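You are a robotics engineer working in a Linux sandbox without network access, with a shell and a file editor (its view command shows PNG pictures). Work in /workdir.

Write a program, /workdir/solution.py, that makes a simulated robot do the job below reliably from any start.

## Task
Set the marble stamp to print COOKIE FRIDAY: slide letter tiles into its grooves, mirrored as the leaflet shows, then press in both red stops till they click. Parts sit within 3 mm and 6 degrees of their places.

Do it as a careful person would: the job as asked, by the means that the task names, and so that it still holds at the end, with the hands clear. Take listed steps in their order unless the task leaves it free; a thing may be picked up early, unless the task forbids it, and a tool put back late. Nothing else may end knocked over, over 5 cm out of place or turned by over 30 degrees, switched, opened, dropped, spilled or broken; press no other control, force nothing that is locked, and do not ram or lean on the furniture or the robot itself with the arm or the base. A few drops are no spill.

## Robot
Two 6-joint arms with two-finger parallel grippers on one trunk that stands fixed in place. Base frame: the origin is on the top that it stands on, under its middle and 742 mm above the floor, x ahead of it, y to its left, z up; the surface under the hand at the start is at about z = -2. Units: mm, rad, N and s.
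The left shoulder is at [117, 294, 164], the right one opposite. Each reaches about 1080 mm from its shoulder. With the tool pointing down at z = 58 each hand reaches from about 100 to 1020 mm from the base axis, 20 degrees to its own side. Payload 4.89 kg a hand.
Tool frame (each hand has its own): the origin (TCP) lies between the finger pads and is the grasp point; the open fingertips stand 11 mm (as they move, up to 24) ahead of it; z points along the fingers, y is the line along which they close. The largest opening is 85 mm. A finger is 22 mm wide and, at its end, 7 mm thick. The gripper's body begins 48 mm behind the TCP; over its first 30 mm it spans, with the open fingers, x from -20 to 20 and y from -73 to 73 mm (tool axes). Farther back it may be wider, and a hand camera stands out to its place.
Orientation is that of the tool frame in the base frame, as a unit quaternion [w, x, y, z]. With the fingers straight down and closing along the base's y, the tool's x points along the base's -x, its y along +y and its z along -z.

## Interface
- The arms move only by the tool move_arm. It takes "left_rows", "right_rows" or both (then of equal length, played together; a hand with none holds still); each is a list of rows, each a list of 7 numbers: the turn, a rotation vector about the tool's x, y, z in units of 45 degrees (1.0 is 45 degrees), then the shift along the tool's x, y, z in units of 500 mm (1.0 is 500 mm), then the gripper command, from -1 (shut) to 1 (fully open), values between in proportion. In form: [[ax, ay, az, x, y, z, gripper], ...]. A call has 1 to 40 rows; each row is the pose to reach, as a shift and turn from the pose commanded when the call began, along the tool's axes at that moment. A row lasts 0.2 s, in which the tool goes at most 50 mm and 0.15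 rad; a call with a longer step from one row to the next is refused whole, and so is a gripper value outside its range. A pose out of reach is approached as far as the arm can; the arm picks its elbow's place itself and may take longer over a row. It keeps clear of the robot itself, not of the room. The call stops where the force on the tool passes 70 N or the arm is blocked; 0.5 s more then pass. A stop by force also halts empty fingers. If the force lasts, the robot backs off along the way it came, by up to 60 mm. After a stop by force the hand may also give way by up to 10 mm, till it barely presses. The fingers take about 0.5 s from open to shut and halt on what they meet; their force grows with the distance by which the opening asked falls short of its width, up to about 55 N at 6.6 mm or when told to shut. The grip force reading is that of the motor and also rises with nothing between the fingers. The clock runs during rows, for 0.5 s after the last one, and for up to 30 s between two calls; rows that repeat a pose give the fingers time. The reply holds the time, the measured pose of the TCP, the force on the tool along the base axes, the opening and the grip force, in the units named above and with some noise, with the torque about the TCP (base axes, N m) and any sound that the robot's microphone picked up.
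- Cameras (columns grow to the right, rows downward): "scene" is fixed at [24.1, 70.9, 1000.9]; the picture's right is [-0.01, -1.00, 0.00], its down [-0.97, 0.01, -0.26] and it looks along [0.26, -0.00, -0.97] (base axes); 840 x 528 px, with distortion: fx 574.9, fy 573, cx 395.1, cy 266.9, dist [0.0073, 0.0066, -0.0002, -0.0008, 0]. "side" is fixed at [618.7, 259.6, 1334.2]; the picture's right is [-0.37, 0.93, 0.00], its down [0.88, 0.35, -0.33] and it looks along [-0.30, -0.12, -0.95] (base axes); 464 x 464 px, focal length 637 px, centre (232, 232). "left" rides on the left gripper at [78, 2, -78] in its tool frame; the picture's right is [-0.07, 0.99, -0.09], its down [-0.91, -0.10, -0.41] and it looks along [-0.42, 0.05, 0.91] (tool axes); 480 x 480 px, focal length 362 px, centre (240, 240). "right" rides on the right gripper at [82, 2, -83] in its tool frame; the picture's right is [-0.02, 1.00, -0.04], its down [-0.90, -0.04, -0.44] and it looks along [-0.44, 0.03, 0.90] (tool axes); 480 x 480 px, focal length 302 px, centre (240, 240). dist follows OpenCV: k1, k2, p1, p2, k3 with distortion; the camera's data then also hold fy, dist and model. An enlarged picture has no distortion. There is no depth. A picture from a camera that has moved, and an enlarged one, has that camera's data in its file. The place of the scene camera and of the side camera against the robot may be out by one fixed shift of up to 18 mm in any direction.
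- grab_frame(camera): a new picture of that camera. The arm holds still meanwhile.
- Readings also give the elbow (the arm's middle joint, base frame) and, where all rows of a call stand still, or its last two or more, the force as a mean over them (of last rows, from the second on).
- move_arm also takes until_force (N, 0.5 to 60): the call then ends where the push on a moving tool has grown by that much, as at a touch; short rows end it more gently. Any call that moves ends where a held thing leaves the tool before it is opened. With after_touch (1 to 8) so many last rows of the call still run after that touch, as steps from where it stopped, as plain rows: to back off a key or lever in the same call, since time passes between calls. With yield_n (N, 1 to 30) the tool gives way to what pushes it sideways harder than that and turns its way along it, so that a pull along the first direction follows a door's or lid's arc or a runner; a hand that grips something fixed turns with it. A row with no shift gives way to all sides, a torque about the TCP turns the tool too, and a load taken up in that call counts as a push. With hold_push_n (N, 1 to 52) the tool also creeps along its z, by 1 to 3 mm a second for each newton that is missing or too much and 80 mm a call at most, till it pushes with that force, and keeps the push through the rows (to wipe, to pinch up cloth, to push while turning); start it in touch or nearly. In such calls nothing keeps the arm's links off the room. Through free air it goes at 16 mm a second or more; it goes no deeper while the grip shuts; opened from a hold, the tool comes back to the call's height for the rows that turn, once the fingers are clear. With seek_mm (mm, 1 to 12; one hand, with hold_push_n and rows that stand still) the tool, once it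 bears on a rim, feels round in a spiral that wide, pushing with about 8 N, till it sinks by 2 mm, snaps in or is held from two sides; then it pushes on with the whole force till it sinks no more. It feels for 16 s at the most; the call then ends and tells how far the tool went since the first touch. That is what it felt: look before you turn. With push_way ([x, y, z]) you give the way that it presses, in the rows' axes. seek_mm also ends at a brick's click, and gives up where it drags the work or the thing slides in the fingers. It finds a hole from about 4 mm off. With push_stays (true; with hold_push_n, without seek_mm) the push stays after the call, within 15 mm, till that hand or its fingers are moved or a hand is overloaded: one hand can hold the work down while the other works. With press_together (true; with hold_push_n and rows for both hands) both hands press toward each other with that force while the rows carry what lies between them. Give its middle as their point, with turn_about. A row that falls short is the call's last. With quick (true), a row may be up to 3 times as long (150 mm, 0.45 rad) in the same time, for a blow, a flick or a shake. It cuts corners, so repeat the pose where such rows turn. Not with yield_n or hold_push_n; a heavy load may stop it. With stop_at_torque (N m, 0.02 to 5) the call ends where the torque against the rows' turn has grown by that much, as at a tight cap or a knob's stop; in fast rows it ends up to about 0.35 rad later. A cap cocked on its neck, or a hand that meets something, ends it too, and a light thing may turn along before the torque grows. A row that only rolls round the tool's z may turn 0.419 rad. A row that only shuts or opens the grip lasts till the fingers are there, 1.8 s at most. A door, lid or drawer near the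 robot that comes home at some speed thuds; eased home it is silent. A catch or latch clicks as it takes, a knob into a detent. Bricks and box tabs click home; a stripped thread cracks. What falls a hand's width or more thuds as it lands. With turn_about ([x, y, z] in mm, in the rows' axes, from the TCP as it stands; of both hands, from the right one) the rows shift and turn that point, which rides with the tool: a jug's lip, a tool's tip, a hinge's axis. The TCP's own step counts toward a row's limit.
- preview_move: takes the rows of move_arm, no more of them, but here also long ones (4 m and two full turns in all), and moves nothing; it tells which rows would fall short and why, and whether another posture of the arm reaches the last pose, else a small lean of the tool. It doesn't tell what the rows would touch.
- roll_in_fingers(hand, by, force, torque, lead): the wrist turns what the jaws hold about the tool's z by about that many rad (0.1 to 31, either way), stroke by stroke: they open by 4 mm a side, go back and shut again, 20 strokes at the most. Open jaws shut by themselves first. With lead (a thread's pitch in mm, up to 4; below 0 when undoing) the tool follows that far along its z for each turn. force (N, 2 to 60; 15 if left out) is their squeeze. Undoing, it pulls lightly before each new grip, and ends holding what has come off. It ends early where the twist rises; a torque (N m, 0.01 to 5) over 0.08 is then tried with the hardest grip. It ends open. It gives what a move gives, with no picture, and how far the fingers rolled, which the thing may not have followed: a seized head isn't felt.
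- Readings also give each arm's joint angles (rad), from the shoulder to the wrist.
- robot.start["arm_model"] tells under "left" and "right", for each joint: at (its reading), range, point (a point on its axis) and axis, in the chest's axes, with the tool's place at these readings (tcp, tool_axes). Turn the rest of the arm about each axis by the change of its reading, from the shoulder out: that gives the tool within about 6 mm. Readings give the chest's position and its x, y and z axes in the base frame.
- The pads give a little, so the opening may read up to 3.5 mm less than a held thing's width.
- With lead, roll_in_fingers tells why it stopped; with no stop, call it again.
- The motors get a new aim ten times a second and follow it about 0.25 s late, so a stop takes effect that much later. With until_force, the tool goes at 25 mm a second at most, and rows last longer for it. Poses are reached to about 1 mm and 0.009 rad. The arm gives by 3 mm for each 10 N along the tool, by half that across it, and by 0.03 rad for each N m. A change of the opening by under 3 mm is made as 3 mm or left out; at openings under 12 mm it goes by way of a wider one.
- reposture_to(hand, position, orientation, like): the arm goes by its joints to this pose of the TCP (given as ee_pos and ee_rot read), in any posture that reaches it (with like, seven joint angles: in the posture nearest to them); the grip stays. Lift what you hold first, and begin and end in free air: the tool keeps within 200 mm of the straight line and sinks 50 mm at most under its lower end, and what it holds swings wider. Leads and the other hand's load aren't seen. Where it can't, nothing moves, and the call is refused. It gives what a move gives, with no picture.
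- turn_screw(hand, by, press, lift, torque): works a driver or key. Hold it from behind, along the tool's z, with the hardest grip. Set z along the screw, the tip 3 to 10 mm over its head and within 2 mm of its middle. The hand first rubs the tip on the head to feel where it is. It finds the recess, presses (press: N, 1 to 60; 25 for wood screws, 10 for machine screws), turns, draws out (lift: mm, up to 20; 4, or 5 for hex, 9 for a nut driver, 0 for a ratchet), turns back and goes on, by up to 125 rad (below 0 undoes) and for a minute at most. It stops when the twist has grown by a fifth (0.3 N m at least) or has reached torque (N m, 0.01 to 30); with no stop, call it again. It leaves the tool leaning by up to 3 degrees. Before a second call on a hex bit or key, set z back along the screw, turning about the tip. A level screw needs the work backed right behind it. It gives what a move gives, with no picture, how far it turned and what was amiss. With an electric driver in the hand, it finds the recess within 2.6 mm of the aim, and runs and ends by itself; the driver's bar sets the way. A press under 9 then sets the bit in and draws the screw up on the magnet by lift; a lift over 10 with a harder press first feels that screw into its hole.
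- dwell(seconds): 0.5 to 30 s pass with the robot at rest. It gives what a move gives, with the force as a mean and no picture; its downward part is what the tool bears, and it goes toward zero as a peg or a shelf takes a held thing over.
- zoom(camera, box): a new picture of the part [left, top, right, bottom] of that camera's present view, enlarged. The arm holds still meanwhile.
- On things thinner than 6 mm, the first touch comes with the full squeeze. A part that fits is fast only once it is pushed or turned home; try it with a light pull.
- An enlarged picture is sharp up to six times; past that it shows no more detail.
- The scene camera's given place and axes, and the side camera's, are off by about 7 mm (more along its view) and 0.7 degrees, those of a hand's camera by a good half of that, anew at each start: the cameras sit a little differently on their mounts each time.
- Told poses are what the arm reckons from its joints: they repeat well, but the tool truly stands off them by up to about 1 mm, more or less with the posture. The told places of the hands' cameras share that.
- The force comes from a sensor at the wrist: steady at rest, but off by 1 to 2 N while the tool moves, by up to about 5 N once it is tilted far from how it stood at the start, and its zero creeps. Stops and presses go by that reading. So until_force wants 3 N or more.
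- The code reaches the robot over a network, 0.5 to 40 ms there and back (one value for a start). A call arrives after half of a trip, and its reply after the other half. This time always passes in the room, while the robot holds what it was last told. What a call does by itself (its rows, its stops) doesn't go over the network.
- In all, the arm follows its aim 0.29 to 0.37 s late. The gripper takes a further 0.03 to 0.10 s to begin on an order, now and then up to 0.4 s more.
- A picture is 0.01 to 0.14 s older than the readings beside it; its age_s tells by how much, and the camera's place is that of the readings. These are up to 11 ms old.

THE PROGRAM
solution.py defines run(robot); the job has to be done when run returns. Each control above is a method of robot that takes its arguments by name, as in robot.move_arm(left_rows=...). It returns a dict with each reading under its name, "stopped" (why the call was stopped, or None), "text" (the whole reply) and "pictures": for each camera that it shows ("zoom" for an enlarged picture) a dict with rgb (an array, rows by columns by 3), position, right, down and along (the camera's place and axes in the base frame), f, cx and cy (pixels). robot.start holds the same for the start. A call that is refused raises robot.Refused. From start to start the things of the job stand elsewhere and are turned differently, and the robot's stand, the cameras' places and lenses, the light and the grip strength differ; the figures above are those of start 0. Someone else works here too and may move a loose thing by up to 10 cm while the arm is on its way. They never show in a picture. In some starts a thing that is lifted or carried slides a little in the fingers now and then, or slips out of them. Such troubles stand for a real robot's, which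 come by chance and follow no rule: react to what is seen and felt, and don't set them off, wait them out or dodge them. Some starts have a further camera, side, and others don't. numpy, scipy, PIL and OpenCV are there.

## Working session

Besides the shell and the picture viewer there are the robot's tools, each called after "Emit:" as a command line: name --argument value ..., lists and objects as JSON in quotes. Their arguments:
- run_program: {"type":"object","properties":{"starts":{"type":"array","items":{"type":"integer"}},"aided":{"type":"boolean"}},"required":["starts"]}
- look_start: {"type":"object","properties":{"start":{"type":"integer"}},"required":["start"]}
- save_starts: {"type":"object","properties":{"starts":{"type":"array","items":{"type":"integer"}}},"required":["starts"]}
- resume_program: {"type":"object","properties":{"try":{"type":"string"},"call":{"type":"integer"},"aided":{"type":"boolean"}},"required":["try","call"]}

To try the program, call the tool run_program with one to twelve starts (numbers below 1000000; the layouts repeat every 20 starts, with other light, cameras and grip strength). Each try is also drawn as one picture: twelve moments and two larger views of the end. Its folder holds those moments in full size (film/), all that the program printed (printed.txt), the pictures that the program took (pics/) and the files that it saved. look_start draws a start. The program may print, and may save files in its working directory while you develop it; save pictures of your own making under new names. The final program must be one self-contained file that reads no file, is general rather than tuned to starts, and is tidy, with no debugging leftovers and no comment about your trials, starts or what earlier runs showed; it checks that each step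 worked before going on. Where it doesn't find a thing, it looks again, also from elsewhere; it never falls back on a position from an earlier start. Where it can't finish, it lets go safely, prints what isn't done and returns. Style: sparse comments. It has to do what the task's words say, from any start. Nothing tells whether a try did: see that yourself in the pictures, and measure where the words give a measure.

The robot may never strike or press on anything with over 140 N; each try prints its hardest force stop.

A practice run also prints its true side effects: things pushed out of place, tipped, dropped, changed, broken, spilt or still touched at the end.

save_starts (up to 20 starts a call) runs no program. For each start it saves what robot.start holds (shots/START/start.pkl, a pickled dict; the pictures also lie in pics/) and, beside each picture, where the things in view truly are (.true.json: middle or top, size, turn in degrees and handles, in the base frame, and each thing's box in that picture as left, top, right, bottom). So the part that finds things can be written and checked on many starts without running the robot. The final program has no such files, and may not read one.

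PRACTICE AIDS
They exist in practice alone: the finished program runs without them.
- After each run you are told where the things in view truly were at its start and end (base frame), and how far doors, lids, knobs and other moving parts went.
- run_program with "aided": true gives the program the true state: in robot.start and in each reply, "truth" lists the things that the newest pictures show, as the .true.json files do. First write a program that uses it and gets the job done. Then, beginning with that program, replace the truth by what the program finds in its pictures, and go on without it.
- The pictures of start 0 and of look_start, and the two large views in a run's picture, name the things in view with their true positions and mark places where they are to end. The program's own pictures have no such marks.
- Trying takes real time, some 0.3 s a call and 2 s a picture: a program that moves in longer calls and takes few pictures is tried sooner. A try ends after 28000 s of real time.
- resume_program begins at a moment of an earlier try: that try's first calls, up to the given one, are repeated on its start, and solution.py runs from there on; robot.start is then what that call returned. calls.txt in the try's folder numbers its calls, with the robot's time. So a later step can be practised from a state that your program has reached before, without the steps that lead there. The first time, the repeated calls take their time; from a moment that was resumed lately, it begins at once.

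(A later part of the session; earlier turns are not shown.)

Emit:
run_program --starts '[0]' --aided true

```text
start 0: the program ran to its end; ended at 115 s after 132 calls; force stops 0; side effects: none; picture: runs/012_start0/film.png
truly, at the start (base frame, mm): letter e tile middle [330.0, 310.0, 21.0], turned -54.0 degrees; letter i tile middle [157.0, -238.0, 21.0], turned -11.0 degrees; letter k tile middle [276.0, 277.0, 21.0], turned -33.0 degrees; letter o tile middle [292.0, 324.0, 21.0], turned -6.0 degrees; letter o tile middle [223.0, 278.0, 21.0], turned 172.0 degrees; letter c tile middle [280.0, -274.0, 21.0], turned 71.0 degrees; letter y tile middle [308.0, -139.0, 21.0], turned -47.0 degrees; letter a tile middle [266.0, -146.0, 21.0], turned 105.0 degrees; letter d tile middle [366.0, 335.0, 21.0], turned 178.0 degrees; letter i tile middle [216.0, -272.0, 21.0], turned 104.0 degrees; letter r tile middle [291.0, 368.0, 21.0], turned -44.0 degrees; letter f tile middle [244.0, -216.0, 21.0], turned -131.0 degrees; red stop middle [241.0, 318.0, 18.0], turned -83.0 degrees; red stop middle [189.0, -195.0, 18.0], turned -103.0 degrees; cookie stamp leaflet middle [592.0, 115.0, 124.0], turned -108.0 degrees; tumbler middle [454.0, -179.0, 44.0], turned 32.0 degrees
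truly, at the end (base frame, mm): letter e tile middle [365.0, 115.0, 38.0], turned -95.0 degrees; letter i tile middle [157.0, -238.0, 21.0], turned -11.0 degrees; letter k tile middle [276.0, 277.0, 21.0], turned -33.0 degrees; letter o tile middle [292.0, 324.0, 21.0], turned -6.0 degrees; letter o tile middle [223.0, 278.0, 21.0], turned 172.0 degrees; letter c tile middle [280.0, -274.0, 21.0], turned 71.0 degrees; letter y tile middle [308.0, -139.0, 21.0], turned -47.0 degrees; letter a tile middle [266.0, -146.0, 21.0], turned 105.0 degrees; letter d tile middle [366.0, 335.0, 21.0], turned 178.0 degrees; letter i tile middle [216.0, -272.0, 21.0], turned 104.0 degrees; letter r tile middle [291.0, 368.0, 21.0], turned -44.0 degrees; letter f tile middle [244.0, -216.0, 21.0], turned -131.0 degrees; red stop middle [241.0, 318.0, 18.0], turned -83.0 degrees; red stop middle [189.0, -195.0, 18.0], turned -103.0 degrees
Not done: the tile I is out of reach
[132] TROUBLE choose_grip<pick the tile I is out of reach
```

```bash
cd /workdir; grep -E "recon" runs/012_start0/trace.txt | tail -1; sed -n '/parts/,$p' runs/012_start0/trace.txt | cut -c1-175 | awk '!/short/ || n++%4==0' | head -50
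```

```text
[44] recon [340.3   56.26  33.8 ] yaw -94.97 s 0.9572 lean [0. 0.] [[1.9, 2.5, -4.3, 9.2, 5.1, 0.7], [3.6, 2.4, -6.2, 1.8, -4.3, -0.2]] [0.17 0.37 0.43 0.81 0.44 0.77]
[61] parts ACDEFIIKLOORTUYpp [12.9, 13.5, 13.4, 13.4, 13.5, 13.0, 13.1, 12.8, 12.4, 13.8, 14.4, 14.2, 14.4, 13.8, 14.4, 13.9, 14.0]
[61] === fill tile E
[62] grip left 0 cost 0.3 [ 2.1  0.  34.1] False
[63] mv l pick<fill t 81.1 [330.4 308.3  71. ] e [ 0.22 -1.03 -0.37] [0. 0. 4.] F [0.7, -0.3, 0.3] M [0.05, 0.09, -0.01] w 24.1  
[64] fit 18 confirm<pick tile E sup 1.00 d [-0.8  -0.01  1.35] [0.  0.  0.3] -> [330.3 308.8  11.8] -54.0
[64] exam confirm<pick tile E 0.75 [330.31 308.83  11.77] yaw -54.02 s 0.9572 lean [0. 0.]
[65] mv l pick<fill t 83.2 [331.5 307.2  44.4] e [-0.5   0.15 -0.53] [-2.  1.  1.] F [-0.1, 0.1, 0.7] M [0.0, -0.01, -0.01] w 24.1  
[66] mv l close<pick t 84.5 [331.5 307.2  44.4] e [-0.5   0.15 -0.53] [-2.  1.  1.] F [-0.3, 0.4, 0.4] M [-0.05, -0.06, 0.0] w 17.7  
[67] mv l carry<fill t 89.8 [354.9 -12.4  77.9] e [-0.19 -0.54 -0.41] [-1. -1.  4.] F [-0.3, 0.0, 0.6] M [0.01, -0.05, -0.02] w 17.7  
[68] fit 19 carry<fill tile E sup 0.92 d [-0.32  0.19  0.  ] [-0. -0.  0.] -> [354.7 -10.3  45.7] -95.2
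[69] fit 20 fit_stamp<track_stamp stamp sup 0.83 d [ 1.01 -0.18  0.  ] [0.  0.  0.2] -> [340.   55.3  33.8] -94.8
[70] mv l slide_in<fill t 91.6 [354.6 -13.6  68.3] e [-0.01 -0.16  0.41] [-1. -1. -1.] F [0.4, -0.2, 0.4] M [0.04, 0.04, -0.01] w 17.7  
[71] mv l slide_in<fill t 93.3 [354.6 -13.6  64. ] e [-0.09  0.05  0.01] [-1. -1. -1.] F [-0.3, 0.0, 0.8] M [0.0, -0.07, 0.0] w 17.7  
[72] mv l slide_in<fill t 94.2 [354.6 -13.6  60.9] e [-0.01 -0.16 -0.56] [ 0. -0. -1.] F [-0.6, 0.5, 2.7] M [0.03, 0.02, -0.02] w 17.7  
[73] mv l slide_in<fill t 95.3 [354.6 -13.6  60.9] e [ 0.27 -0.39  0.44] [ 0. -0. -1.] F [-0.1, -0.1, 1.0] M [0.02, -0.02, -0.02] w 23.5  
[74] mv l slide_in<fill t 96.2 [354.6 -15.3  60.7] e [-0.32 -0.2   0.06] [ 0.  0. -0.] F [-0.4, 0.3, 0.6] M [-0.04, -0.05, -0.01] w 23.5  
[75] mv l close<slide_in t 97.4 [354.6 -15.3  60.7] e [-0.32 -0.2   0.06] [ 0.  0. -0.] F [-0.2, 0.1, 0.4] M [0.0, -0.03, -0.01] w 17.7  
[76] mv l slide_in<fill t 99.7 [356.1   1.9  60.1] e [-0.42 -0.53 -0.68] [ 0.  0. -0.] F [0.2, -0.1, 0.1] M [0.03, -0.06, -0.01] w 17.7  
[77] fit 21 fit_stamp<track_stamp stamp sup 0.68 d [ 0.35 -0.4   0.  ] [ 0.   0.  -0.4] -> [339.6  54.9  33.8] -95.2
[78] mv l slide_in<fill t 103.7 [365.2 110.6  60.1] e [-0.34 -0.22 -0.18] [-0. -3.  2.] F [-0.4, -1.6, 2.5] M [0.07, -0.04, -0.01] w 17.7  
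[79] mv l slide_in<fill t 104.9 [365.2 110.6  60.1] e [-0.34 -0.22 -0.18] [-2. -4.  2.] F [0.2, -0.4, 0.0] M [0.07, 0.03, -0.02] w 23.5  
[80] mv l slide_in<fill t 106.4 [365.2 110.6 120.1] e [-0.36 -0.52 -0.18] [-2. -4.  2.] F [-0.4, -0.3, -0.6] M [0.04, -0.09, -0.02] w 23.5  
[81] fit 22 fit_stamp<track_stamp stamp sup 0.94 d [-0.88  0.43  0.  ] [0.  0.  0.3] -> [340.1  55.8  33.8] -94.9
[81] fit 22 check<slide_in tile E sup 0.57 d [-0.18 -0.02  0.  ] [0.  0.  0.1] -> [365.1 114.7  28.1] -94.8
[81] exam check<slide_in tile E 0.81 [365.09 114.73  28.06] yaw -94.77 s 0.9572 lean [0. 0.]
[81] seat tile E 0.81 [ 0.32 -0.6  -0.    0.    0.    0.  ]
[81] === fill tile I
[82] short reaches<choose_grip left hand would fall short: row 5, 6, 7, 8 (row 5: the arm would meet the other arm; short by 111.0 mm and 0.017 rad; another posture of the arm
[86] short reaches<choose_grip left hand would fall short: row 5, 6, 7, 8 (row 5: the arm would meet the other arm; short by 110.0 mm and 0.0 rad; another posture of the arm r
[90] short reaches<choose_grip left hand would fall short: row 4, 5, 6, 7, 8 (row 4: the arm would meet the other arm; short by 11.0 mm and 0.035 rad; another posture of the a
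[94] short reaches<choose_grip left hand would fall short: row 4, 5, 6, 7, 8 (row 4: the arm would meet the other arm; short by 13.0 mm and 0.052 rad; another posture of the a
[98] mv l park<choose_grip t 110.8 [444.9 285.9 470. ] e [-0.2  -0.26  0.2 ] [ 4. -2.  4.] F [-0.5, -0.1, -0.2] M [0.01, -0.09, -0.01] w 23.5  
[99] mv r park<make_way t 113.1 [301.9 -92.  560. ] e [-0.13  0.41  0.6 ] [ 0.  0. -1.] F [0.5, -0.2, -0.3] M [0.01, 0.04, -0.02] w 85.3  
[100] short reaches<choose_grip left hand would fall short: row 4, 5, 6, 7, 8, 9, 10, 11, 12, 13, 14, 15 (row 4: the arm would meet the other arm; short by 46.0 mm and 0.262 r
[104] short reaches<choose_grip left hand would fall short: row 4, 5, 6, 7, 8, 9, 10, 11, 12, 13, 14, 15, 16, 17, 18, 19, 20, 21 (row 4: the arm would meet the other arm; shor
[108] short reaches<choose_grip left hand would fall short: row 4, 5, 6, 7, 8, 9, 10, 11, 12, 13 (row 4: the arm would meet the other arm; short by 137.0 mm and 0.035 rad; ano
[112] short reaches<choose_grip left hand would fall short: row 4, 5, 6, 7, 8, 9, 10, 11, 12, 13 (row 4: the arm would meet the other arm; short by 138.0 mm and 0.035 rad; ano
[116] mv r park<make_way t 114.9 [155.1 -23.7 560. ] e [-0.14  0.27  0.2 ] [ 2.  1. -2.] F [0.5, 0.2, -0.4] M [-0.01, 0.06, 0.0] w 85.3  
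[117] short reaches<choose_grip left hand would fall short: row 4, 5, 6, 7, 8, 9, 10, 11, 12, 13 (row 4: the arm would meet the other arm; short by 11.0 mm and 0.052 rad; anot
[121] short reaches<choose_grip left hand would fall short: row 4, 5, 6, 7, 8, 9, 10, 11, 12, 13, 14 (row 4: the arm would meet the other arm; short by 9.0 mm and 0.052 rad; a
[125] short reaches<choose_grip left hand would fall short: row 4, 5, 6, 7, 8, 9, 10, 11 (row 4: the arm would meet the other arm; short by 101.0 mm and 0.017 rad; another pos
[129] short reaches<choose_grip left hand would fall short: row 4, 5, 6, 7, 8, 9, 10, 11, 12 (row 4: the arm would meet the other arm; short by 102.0 mm and 0.017 rad; another
[132] TROUBLE choose_grip<pick the tile I is out of reach
```

```bash
cd /workdir && ls && cat build.sh && wc -l src/*.py && cat src/a_vision.py
```

```text
build.sh
dev
m.py
pics
runs
shots
solution.py
src
start0
v
#!/bin/bash
cd /workdir; cat src/[a-m]_*.py src/y_log.py > solution.py; python3 -c "import solution"
  497 src/a_vision.py
  156 src/b_hand.py
  209 src/c_scene.py
  221 src/d_job.py
   51 src/y_log.py
 1134 total
"""Sets the marble stamp to print COOKIE FRIDAY.

Poses are 4x4 matrices in mm. A thing's pose also holds its scale, so its
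measures are written at their nominal size.
"""
from dataclasses import dataclass
from itertools import product

import cv2
import numpy as np
from numpy.linalg import inv, norm
from scipy.spatial.transform import Rotation

WORDS = ('COOKIE', 'FRIDAY')

# Stamp: origin in the middle of its top, x toward the mouths of the grooves.
STAMP_X, STAMP_Y, STAMP_HEIGHT = 80.0, 45.95, 38.0
GROOVE_Y, GROOVE_END, GROOVE_DEPTH = 21.35, -72.6, 6.0
HOLE_X, HOLE_RADIUS, ENTRY_X = 41.56, 3.55, 68.0
BOARD_HEIGHT = 13.0

# Tiles and stops: origin in the middle of the foot; seated, they have the stamp's axes.
PITCH = 17.4
GLYPHS = {
    'A': [[(2, 7.8), (-2, 7.8), (-6.55, -7.15), (-4.1, -7.8), (-2.9, -3.75), (2.9, -3.75),
           (4.1, -7.8), (6.55, -7.15)], [(0, 5.2), (2.05, -1.45), (-2.05, -1.45)]],
    'C': [[(6.35, 4.9), (3, 7.85), (-3.05, 7.85), (-6.75, 4.5), (-4.95, 2.9), (-1.95, 5.6),
           (1.95, 5.6), (3.75, 3.95), (3.75, -3.95), (1.95, -5.6), (-1.95, -5.6), (-4.95, -2.9),
           (-6.75, -4.5), (-3.05, -7.85), (3, -7.85), (6.35, -4.9)]],
    'D': [[(6.35, 7.85), (-1.75, 7.85), (-6.35, 3.8), (-6.35, -3.8), (-1.75, -7.85), (6.35, -7.85)],
          [(3.75, 5.6), (3.75, -5.6), (-0.7, -5.6), (-3.75, -2.85), (-3.75, 2.85), (-0.7, 5.6)]],
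    'E': [[(6.35, 7.85), (-6.35, 7.85), (-6.35, 5.6), (3.75, 5.6), (3.75, 1.12), (-3.8, 1.12),
           (-3.8, -1.12), (3.75, -1.12), (3.75, -5.6), (-6.35, -5.6), (-6.35, -7.85), (6.35, -7.85)]],
    'F': [[(6.35, 7.85), (-6.35, 7.85), (-6.35, 5.6), (3.75, 5.6), (3.75, 1.12), (-3.8, 1.12),
           (-3.8, -1.12), (3.75, -1.12), (3.75, -7.85), (6.35, -7.85)]],
    'I': [[(3.8, 7.85), (-3.8, 7.85), (-3.8, 5.6), (-1.3, 5.6), (-1.3, -5.6), (-3.8, -5.6),
           (-3.8, -7.85), (3.8, -7.85), (3.8, -5.6), (1.3, -5.6), (1.3, 5.6), (3.8, 5.6)]],
    'K': [[(6.35, 7.85), (3.75, 7.85), (3.75, 1.7), (-4.65, 8), (-6.35, 6.3), (1.8, 0),
           (-6.35, -6.3), (-4.65, -8), (3.75, -1.7), (3.75, -7.85), (6.35, -7.85)]],
    'L': [[(6.35, 7.85), (3.75, 7.85), (3.75, -5.6), (-6.35, -5.6), (-6.35, -7.85), (6.35, -7.85)]],
    'O': [[(6.35, 4.9), (3, 7.85), (-3, 7.85), (-6.35, 4.9), (-6.35, -4.9), (-3, -7.85),
           (3, -7.85), (6.35, -4.9)],
          [(3.75, 3.95), (3.75, -3.95), (1.95, -5.6), (-1.95, -5.6), (-3.75, -3.95),
           (-3.75, 3.95), (-1.95, 5.6), (1.95, 5.6)]],
    'R': [[(6.35, 7.85), (-3.05, 7.85), (-6.35, 4.9), (-6.35, 1.3), (-2.8, -1.65), (-6.25, -6.85),
           (-4.05, -8.05), (0.3, -1.65), (3.75, -1.65), (3.75, -7.85), (6.35, -7.85)],
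          [(3.75, 5.6), (3.75, 0.6), (-1.95, 0.6), (-3.75, 2.2), (-3.75, 3.95), (-1.95, 5.6)]],
    'T': [[(6.35, 7.85), (-6.35, 7.85), (-6.35, 5.6), (-1.3, 5.6), (-1.3, -7.85), (1.3, -7.85),
           (1.3, 5.6), (6.35, 5.6)]],
    'U': [[(6.35, 7.85), (3.75, 7.85), (3.75, -3.95), (1.95, -5.6), (-1.95, -5.6), (-3.75, -3.95),
           (-3.75, 7.85), (-6.35, 7.85), (-6.35, -4.9), (-3, -7.85), (3, -7.85), (6.35, -4.9)]],
    'Y': [[(6.45, 6.65), (4.4, 7.95), (0, 2.2), (-4.4, 7.95), (-6.45, 6.65), (-1.3, -0.45),
           (-1.3, -7.85), (1.3, -7.85), (1.3, -0.45)]],
}

FINGERTIP = 24.1
DOWN = np.diag([-1.0, 1.0, -1.0, 1.0])


class Trouble(Exception):
    """A step did not work."""


# ---------------------------------------------------------------- geometry

def shift(x=0.0, y=0.0, z=0.0):
    pose = np.eye(4)
    pose[:3, 3] = x, y, z
    return pose


def turn(x=0.0, y=0.0, z=0.0):
    pose = np.eye(4)
    pose[:3, :3] = cv2.Rodrigues(np.array([x, y, z], float))[0]
    return pose


def grow(factor):
    return np.diag([factor, factor, factor, 1.0])


def nudge(change):
    return shift(*change[:3]) @ turn(*change[3:6])


def change_of(pose):
    return np.r_[pose[:3, 3], Rotation.from_matrix(rigid(pose)[:3, :3]).as_rotvec()]


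def scale_of(pose):
    return norm(pose[:3, 0])


def rigid(pose):
    return pose @ grow(1 / scale_of(pose))


def place_of(pose):
    return pose[:3, 3].copy()


def lean_of(pose, axis=(0, 0, 1)):
    """The shortest turn that takes the given axis to the pose's z."""
    z = unit(pose[:3, 2])
    return unit(np.cross(axis, z)) * np.arccos(np.clip(z @ axis, -1, 1))


def is_upright(pose):
    return norm(lean_of(pose)) < 0.15 and pose[2, 2] > 0


def heading(pose):
    return np.arctan2(pose[1, 0], pose[0, 0])


def about(point, change):
    return shift(*point) @ change @ shift(*-point)


def at_height(pose, z):
    return shift(z=z - pose[2, 3]) @ pose


def moved(pose, points):
    return np.asarray(points, float) @ pose[:3, :3].T + pose[:3, 3]


def unit(vectors):
    return vectors / np.maximum(norm(vectors, axis=-1, keepdims=True), 1e-12)


def wrap(angle):
    return (angle + np.pi) % (2 * np.pi) - np.pi


def rectangle(x, y):
    return [(x, -y), (x, y), (-x, y), (-x, -y)]


def circle(radius, corners):
    angles = np.arange(corners) * 2 * np.pi / corners
    return radius * np.column_stack([np.cos(angles), np.sin(angles)])


def dotted(lines, spacing, sight=(0, 0, 1)):
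    """Points along the lines, evenly spaced as seen along sight, each with its line's direction."""
    dots = []
    for a, b in np.array(lines, float):
        count = max(1, int(norm(np.cross(b - a, sight)) / spacing) - 1)
        dots += [np.r_[a + (b - a) * (k + 1) / (count + 1), unit(b - a)] for k in range(count)]
    return np.array(dots)


# ---------------------------------------------------------------- pictures

class View:
    """A picture with its camera; blind marks the pixels in which something is in the way."""

    def __init__(self, rgb, pose, focal, centre, blind=None):
        self.rgb = np.asarray(rgb, np.float32)
        self.pose, self.inverse, self.eye = pose, inv(pose), place_of(pose)
        self.focal, self.centre = focal, np.array(centre, float)
        self.blind = np.zeros(self.rgb.shape[:2], np.uint8) if blind is None else blind

    def project(self, points):
        local = moved(self.inverse, points)
        return self.centre + self.focal * local[..., :2] / np.maximum(local[..., 2:], 1)

    def meet(self, pixel, z):
        ray = self.pose[:3, :3] @ np.r_[(pixel - self.centre) / self.focal, 1]
        return self.eye + ray * (z - self.eye[2]) / min(ray[2], -0.05)

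    def pixels_per_mm(self, point):
        return self.focal / max(moved(self.inverse, point)[2], 20)

    def shows(self, pixels):
        pixels = np.round(pixels).astype(int)
        inside = np.clip(pixels, 4, np.array(self.blind.shape[::-1]) - 5)
        return (inside == pixels).all(-1) & (self.blind[inside[..., 1], inside[..., 0]] == 0)

    def without(self, bodies):
        blind = self.blind.copy()
        for corners in bodies:
            cv2.fillConvexPoly(blind, cv2.convexHull(self.project(corners).astype(np.int32)), 1)
        return View(self.rgb, self.pose, self.focal, self.centre, blind)

    def crop(self, point, half, pixels_per_mm):
        gain = pixels_per_mm / self.pixels_per_mm(point)
        side = int(2 * half * pixels_per_mm)
        offset = (side - 1) / 2 - gain * self.project(point)
        warp = np.column_stack([gain * np.eye(2), offset])
        rgb = cv2.GaussianBlur(self.rgb, (0, 0), 0.35 / gain) if gain < 0.8 else self.rgb
        rgb = cv2.warpAffine(rgb, warp, (side, side), flags=cv2.INTER_CUBIC,
                             borderMode=cv2.BORDER_REPLICATE)
        blind = cv2.warpAffine(self.blind, warp, (side, side), flags=cv2.INTER_NEAREST, borderValue=1)
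        return View(rgb, self.pose, gain * self.focal, gain * self.centre + offset, blind)


def paleness(rgb):
    return rgb.min(2)


def redness(rgb):
    rest = rgb[..., 1:].max(2)
    return 300 * np.clip((rgb[..., 0] - rest) / (rgb[..., 0] + rest + 20), 0.15, 0.45)


def contrasts(rgb, blur, angles):
    """How fast the colour changes along each of the directions."""
    rgb = cv2.GaussianBlur(rgb, (0, 0), blur)
    across, down = cv2.Sobel(rgb, -1, 1, 0) / 8, cv2.Sobel(rgb, -1, 0, 1) / 8
    return [norm(across * float(np.cos(a)) + down * float(np.sin(a)), axis=2) for a in angles]


# ---------------------------------------------------------------- shapes

class Prism:
    def __init__(self, rings, low, high, dark=False):
        self.low, self.high, self.dark = low, high, dark
        self.corners = np.vstack(rings).astype(float)
        self.rings = np.split(np.arange(len(self.corners)), np.cumsum([len(r) for r in rings])[:-1])
        self.next = np.concatenate([np.roll(ring, -1) for ring in self.rings])
        self.normals = unit(self.corners[self.next] - self.corners)[:, ::-1] * [1, -1]
        self.points = np.array([[(*corner, z) for corner in self.corners] for z in (low, high)])

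    def facing(self, eye):
        walls = ((eye[:2] - self.corners) * self.normals).sum(1) > 0
        return walls, (eye[2] < self.low, eye[2] > self.high)

    def outline(self, eye):
        walls, caps = self.facing(eye)
        lines = [self.points[:, j] for j in self.next[walls != walls[self.next]]]
        for level, cap in zip(self.points, caps):
            lines += [level[[i, self.next[i]]] for i in np.flatnonzero(walls != cap)]
        return lines


class Shape:
    """A tile or a stop, as a stack of prisms; the second of them is the one to grip."""

    def __init__(self, name, prisms, tone, symmetry):
        self.name, self.prisms, self.tone, self.symmetry = name, prisms, tone, symmetry
        self.body = prisms[1]
        self.width = 2 * self.body.corners[:, 1].max()
        self.points = np.vstack([prism.points.reshape(-1, 3) for prism in prisms])
        self.middle = np.array([0, 0, 10.0])

    def draw(self, view, pose, ground=0.0, dark=0.0, side=1.0, top=1.0):
        picture = np.full(view.blind.shape, ground, np.float32)
        eye, up = moved(inv(pose), view.eye), unit(pose[2, :3])
        for prism in sorted(self.prisms, key=lambda p: -max(p.low - eye[2], eye[2] - p.high)):
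            pixels = np.round(16 * view.project(moved(pose, prism.points))).astype(np.int32)
            walls, caps = prism.facing(eye)
            quads = np.stack([pixels[0], pixels[0, prism.next], pixels[1, prism.next], pixels[1]], 1)
            faces = [([quad], rise) for quad, rise in zip(quads[walls], prism.normals[walls] @ up[:2])]
            faces += [([pixels[k, ring] for ring in prism.rings], (2 * k - 1) * up[2])
                      for k in (0, 1) if caps[k]]
            for rings, rise in faces:
                shade = dark if prism.dark else side + (top - side) * max(rise, 0)
                cv2.fillPoly(picture, rings, float(shade), shift=4)
        return picture

    def edges(self, view, pose):
        eye = moved(inv(pose), view.eye)
        dots = dotted([line for prism in self.prisms for line in prism.outline(eye)], 0.8, unit(eye))
        fine = view.crop(moved(pose, self.middle), 24, 12)
        bright = self.draw(fine, pose)
        pixels, normals = project_edges(fine, pose, dots)
        one, other = (np.clip(np.round(pixels + way * normals).astype(int), 0, len(bright) - 1)
                      for way in (-2, 2))
        return dots[bright[one[:, 1], one[:, 0]] != bright[other[:, 1], other[:, 0]]]

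    def bulk(self, pose, margin=1.2):
        return moved(pose, self.middle + margin * (self.points - self.middle))


TILES = {letter: Shape(f'tile {letter}',
                       [Prism([rectangle(8.7, 12.2)], 0.2, 2.6), Prism([rectangle(8.65, 9.25)], 2.6, 17.2),
                        Prism(rings, 17.2, 20.8, dark=True)], paleness, 2 if letter in 'IO' else 1)
         for letter, rings in GLYPHS.items()}
STOP = Shape('red stop', [Prism([circle(2.75, 8)], -4.7, 0), Prism([circle(8.4, 36)], 0, 18.4)],
             redness, 12)


class StampShape:
    def __init__(self):
        wall = [(STAMP_X, 12.7), (55.8, 12.7), (50.6, 10.2), (GROOVE_END - 0.25, 10.2)]
        wall = [(x, -y) for x, y in wall] + wall[::-1]
        x, y = STAMP_X, STAMP_Y
        outside = [[(5 - x, -y, 0), (x - 5, -y, 0)], [(x - 5, y, 0), (5 - x, y, 0)],
                   [(-x, y - 5, 0), (-x, 5 - y, 0)], [(x, -7, 0), (x, 7, 0)]]
        grooves, holes = [], []
        for y in (-GROOVE_Y, GROOVE_Y):
            rim = [(a, y + b, 0) for a, b in wall]
            hole = [(HOLE_X + a, y + b, -GROOVE_DEPTH) for a, b in circle(HOLE_RADIUS, 8)]
            grooves += zip(rim, rim[1:])
            holes += zip(hole, hole[1:] + hole[:1])
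            outside.append([(x, y - 10, -GROOVE_DEPTH), (x, y + 10, -GROOVE_DEPTH)])
        self.rims = dotted(outside + grooves, 1.5)
        self.holes = dotted(holes, 0.45)
        self.pattern = np.zeros((116, 184, 2), np.float32)
        for dot in dotted(outside + grooves + holes, 0.25):
            self.pattern[int(round(dot[1] + 58)), int(round(dot[0] + 92))] = abs(dot[4]), abs(dot[3])
        self.pattern = cv2.GaussianBlur(self.pattern, (0, 0), 1.6)

    def edges(self, view, pose):
        # A rim is crisp only where the wall under it is turned away from the camera.
        rims = self.rims
        facing = np.cross(unit(moved(inv(pose), view.eye) - rims[:, :3]), rims[:, 3:])[:, 2]
        slanted = abs(rims[:, 3] * rims[:, 4]) > 0.1
        return np.vstack([rims[(facing < 0) | (facing > 0.5) | slanted], self.holes])

    def guesses(self, view, middle, half):
        """Poses at which the picture, laid flat at the middle's height, has the stamp's edges."""
        steps = np.arange(-half, half + 1.0)
        grid = np.dstack([*np.meshgrid(steps, steps), np.zeros((len(steps),) * 2)])
        patterns = [(s, cv2.resize(self.pattern, None, fx=s, fy=s)) for s in (0.93, 0.98, 1.03, 1.08)]
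        found = []
        for yaw in np.radians(np.arange(0, 180, 3)):
            plane = shift(*middle) @ turn(z=yaw)
            pixels = view.project(moved(plane, grid)).astype(np.float32)
            flat = cv2.remap(view.rgb, pixels, None, cv2.INTER_LINEAR, borderMode=cv2.BORDER_REPLICATE)
            lines = np.dstack(contrasts(flat, 1.0, (0, np.pi / 2)))
            lines = lines / (norm(lines, axis=2, keepdims=True) + 2) * view.shows(pixels)[..., None]
            for scale, pattern in patterns:
                scores = cv2.matchTemplate(lines, pattern - pattern.mean(), cv2.TM_CCORR) / scale ** 2
                _, score, _, corner = cv2.minMaxLoc(scores)
                x, y = np.array(corner) + np.array(pattern.shape[1::-1]) / 2 - half
                found.append((score, plane @ shift(x, y) @ grow(scale)))
        poses = []
        for _, pose in sorted(found, key=lambda item: -item[0]):
            if all(norm(place_of(pose) - place_of(other)) > 15 for other in poses):
                poses.append(pose)
        return poses[:3]


STAMP = StampShape()


# ---------------------------------------------------------------- fitting

EDGE_NOISE = 0.3


def project_edges(view, pose, dots):
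    pixels = view.project(moved(pose, dots[:, :3]))
    along = unit(view.project(moved(pose, dots[:, :3] + 0.1 * dots[:, 3:])) - pixels)
    return pixels, along[:, ::-1] * [-1, 1]


def best_offset(view, pixels, normals, slack):
    maps = [np.pad(np.sqrt(m) * (view.blind == 0), slack)
            for m in contrasts(view.rgb, 2.0, np.arange(8) * np.pi / 8)]
    ways = np.round(np.arctan2(normals[:, 1], normals[:, 0]) * 8 / np.pi).astype(int) % 8
    total = np.zeros((2 * slack + 1,) * 2)
    for (u, v), way in zip(np.round(pixels).astype(int), ways):
        total += maps[way][v:v + 2 * slack + 1, u:u + 2 * slack + 1]
    return np.array(cv2.minMaxLoc(total)[3]) - slack


class Match:
    """The edges of a picture that lie nearest to those of a shape."""

    def __init__(self, view, shape, pose, reach, slack=0):
        self.view, self.gain = view, view.pixels_per_mm(place_of(pose))
        dots = shape.edges(view, pose)
        dots = dots[view.shows(project_edges(view, pose, dots)[0])]
        self.dots, self.sought = dots, len(dots)
        if not self.sought:
            return
        pixels, normals = project_edges(view, pose, dots)
        if slack:
            pixels = pixels + best_offset(view, pixels, normals, int(slack * self.gain))
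        reach = max(3, int(reach * self.gain))
        steps = np.arange(-reach - 2, reach + 3)
        across = pixels[:, None] + steps[:, None] * normals[:, None]
        along = (normals[:, ::-1] * [-1, 1])[:, None]
        smooth = cv2.GaussianBlur(view.rgb, (0, 0), 0.8)
        colours = sum(cv2.remap(smooth, (across + k * along).astype(np.float32), None, cv2.INTER_LINEAR,
                                borderMode=cv2.BORDER_REPLICATE) for k in range(-2, 3)) / 5
        slopes = norm(colours[:, 2:] - colours[:, :-2], axis=2)
        before, here, after, steps = slopes[:, :-2], slopes[:, 1:-1], slopes[:, 2:], steps[2:-2]
        peaks = here * (here >= before) * (here >= after)
        best = np.arange(len(dots)), (peaks * np.exp(-0.5 * (steps / reach) ** 2)).argmax(1)
        fraction = 0.5 * (before - after)[best] / np.minimum((before - 2 * here + after)[best], -1e-6)
        clear = peaks[best] > 3
        self.dots, self.normals = dots[clear], normals[clear]
        self.found = (pixels + (steps[best[1]] + fraction)[:, None] * normals)[clear]

    def errors(self, pose):
        misses = self.view.project(moved(pose, self.dots[:, :3])) - self.found
        return (misses * self.normals).sum(1) / self.gain

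    def support(self, pose):
        return (abs(self.errors(pose)) < max(0.3, 0.8 / self.gain)).sum() / self.sought


def solve(errors, values, spread, softness):
    """One robust least-squares step; spread tells how far from zero each value may lie."""
    basis = np.diag(np.array(spread, float))[np.flatnonzero(spread)]
    misses = errors(values)
    slopes = np.column_stack([(errors(values + 1e-3 * b) - misses) / 1e-3 for b in basis])
    prior = basis @ values / (basis ** 2).sum(1)
    step = np.zeros(len(basis))
    for _ in range(8):
        weighted = slopes.T / (1 + ((misses + slopes @ step) / softness) ** 2) / EDGE_NOISE ** 2
        step = -np.linalg.solve(weighted @ slopes + np.eye(len(basis)), weighted @ misses + prior)
    return values + step @ basis


def varied(pose, values):
    return pose @ nudge(values) @ grow(1 + values[6])


def fit(view, shape, pose, spread, reaches=(1.5, 1.0, 0.6), slack=0):
    """Lays the shape's edges on those of the picture; gives the pose and the share that agrees."""
    values = np.zeros(7)
    for reach in reaches:
        match = Match(view, shape, varied(pose, values), reach, slack)
        if len(match.dots) < 12:
            return pose, 0.0
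        values = solve(lambda v: match.errors(varied(pose, v)), values, spread, reach / 4)
        slack = 0
    return varied(pose, values), match.support(varied(pose, values))


def spot(view, options, slack, pixels_per_mm=2.0):
    """Of the (shape, pose) options at one place, the likeliest: its score, shape and shifted pose."""
    shape, pose = options[0]
    middle = moved(pose, shape.middle)
    tone = shape.tone(view.crop(middle, 17 + slack, pixels_per_mm).rgb)
    frame = view.crop(middle, 17, 3 * pixels_per_mm)
    core = shape.tone(view.crop(middle, 12, pixels_per_mm).rgb)
    dark, top = np.percentile(core, (4, 96))
    ground = np.median([tone[0], tone[-1], tone[:, 0], tone[:, -1]])
    side = top if shape is STOP else 0.65 * top
    best = None
    for shape, pose in options:
        drawn = cv2.resize(shape.draw(frame, pose, ground, dark, side, top), None, fx=1 / 3, fy=1 / 3,
                           interpolation=cv2.INTER_AREA)
        scores = cv2.matchTemplate(tone, cv2.GaussianBlur(drawn, (0, 0), 0.6), cv2.TM_CCOEFF_NORMED)
        _, score, _, corner = cv2.minMaxLoc(scores)
        if best is None or score > best[0]:
            best = score, shape, pose, np.array(corner) - (len(scores) - 1) / 2
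    score, shape, pose, offset = best
    there = frame.meet(frame.project(middle) + 3 * offset, middle[2])
    return score * (top > ground + 10), shape, shift(*(there - middle)) @ pose


def read_letter(view, pose):
    """The letter on an upright tile, the pose that goes with it and how well it matches."""
    view = view.crop(moved(pose, (0, 0, 18)), 16, 8)
    face = np.zeros(view.blind.shape, np.uint8)
    corners = view.project(moved(pose, [(x, y, 17.2) for x, y in rectangle(8.3, 8.3)]))
    face = cv2.fillConvexPoly(face, np.round(corners).astype(np.int32), 1) > 0
    seen = np.sqrt(np.maximum(view.rgb.mean(2)[face], 0))
    best = None
    for shape, quarter in product(TILES.values(), range(4)):
        turned = pose @ turn(z=quarter * np.pi / 2)
        drawn = cv2.GaussianBlur(shape.draw(view, turned, ground=1.0), (0, 0), 2.0)[face]
        score = unit(drawn - drawn.mean()) @ unit(seen - seen.mean())
        if quarter < 4 // shape.symmetry and (best is None or score > best[0]):
            best = score, shape, turned
    return best


def examine(view, shape, pose, slack, height_spread=0.0):
    """Settles the rough pose of a resting part; gives a score, what it is and its pose."""
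    middle = moved(pose, shape.middle)
    twists = np.radians([0] if shape is STOP and is_upright(pose) else [0, -5, 5, -10, 10])
    score, _, pose = spot(view, [(shape, about(middle, turn(z=a)) @ pose) for a in twists], slack)
    close = view.crop(moved(pose, shape.middle), 22, np.clip(view.pixels_per_mm(middle), 4, 10))
    up = abs(unit(pose[2, :3]))
    spread = np.r_[np.where(up > 0.7, height_spread, 2), 0.1 * up, 0]
    pose, support = fit(close, shape, pose, spread, (1.2, 1.0, 0.6), 1.5)
    if shape is not STOP and is_upright(pose):
        score, shape, pose = read_letter(view, pose)
    return score * min(1.0, 0.5 + support), shape, pose


def blobs(view, tone, middle, half):
    """Places of small things that stand out in the given tone, the clearest first."""
    view = view.crop(middle, half + 20, 1.0)
    lumps = cv2.morphologyEx(tone(view.rgb), cv2.MORPH_TOPHAT,
                             cv2.getStructuringElement(cv2.MORPH_ELLIPSE, (33, 33)))
    lumps = cv2.GaussianBlur(lumps * (view.blind == 0), (0, 0), 7)
    rows, columns = np.nonzero((lumps == cv2.dilate(lumps, np.ones((15, 15)))) & (lumps > 12))
    order = np.argsort(-lumps[rows, columns])
    places = [view.meet(np.array([columns[i], rows[i]]), middle[2]) for i in order]
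    return [place for place in places if norm(place - middle) < half][:20]


def crossing(rays):
    """The point nearest to the rays, each given by two of its points."""
    planes = [np.eye(3) - np.outer(unit(b - a), unit(b - a)) for a, b in rays]
    return np.linalg.solve(sum(planes), sum(plane @ a for plane, (a, _) in zip(planes, rays)))
```

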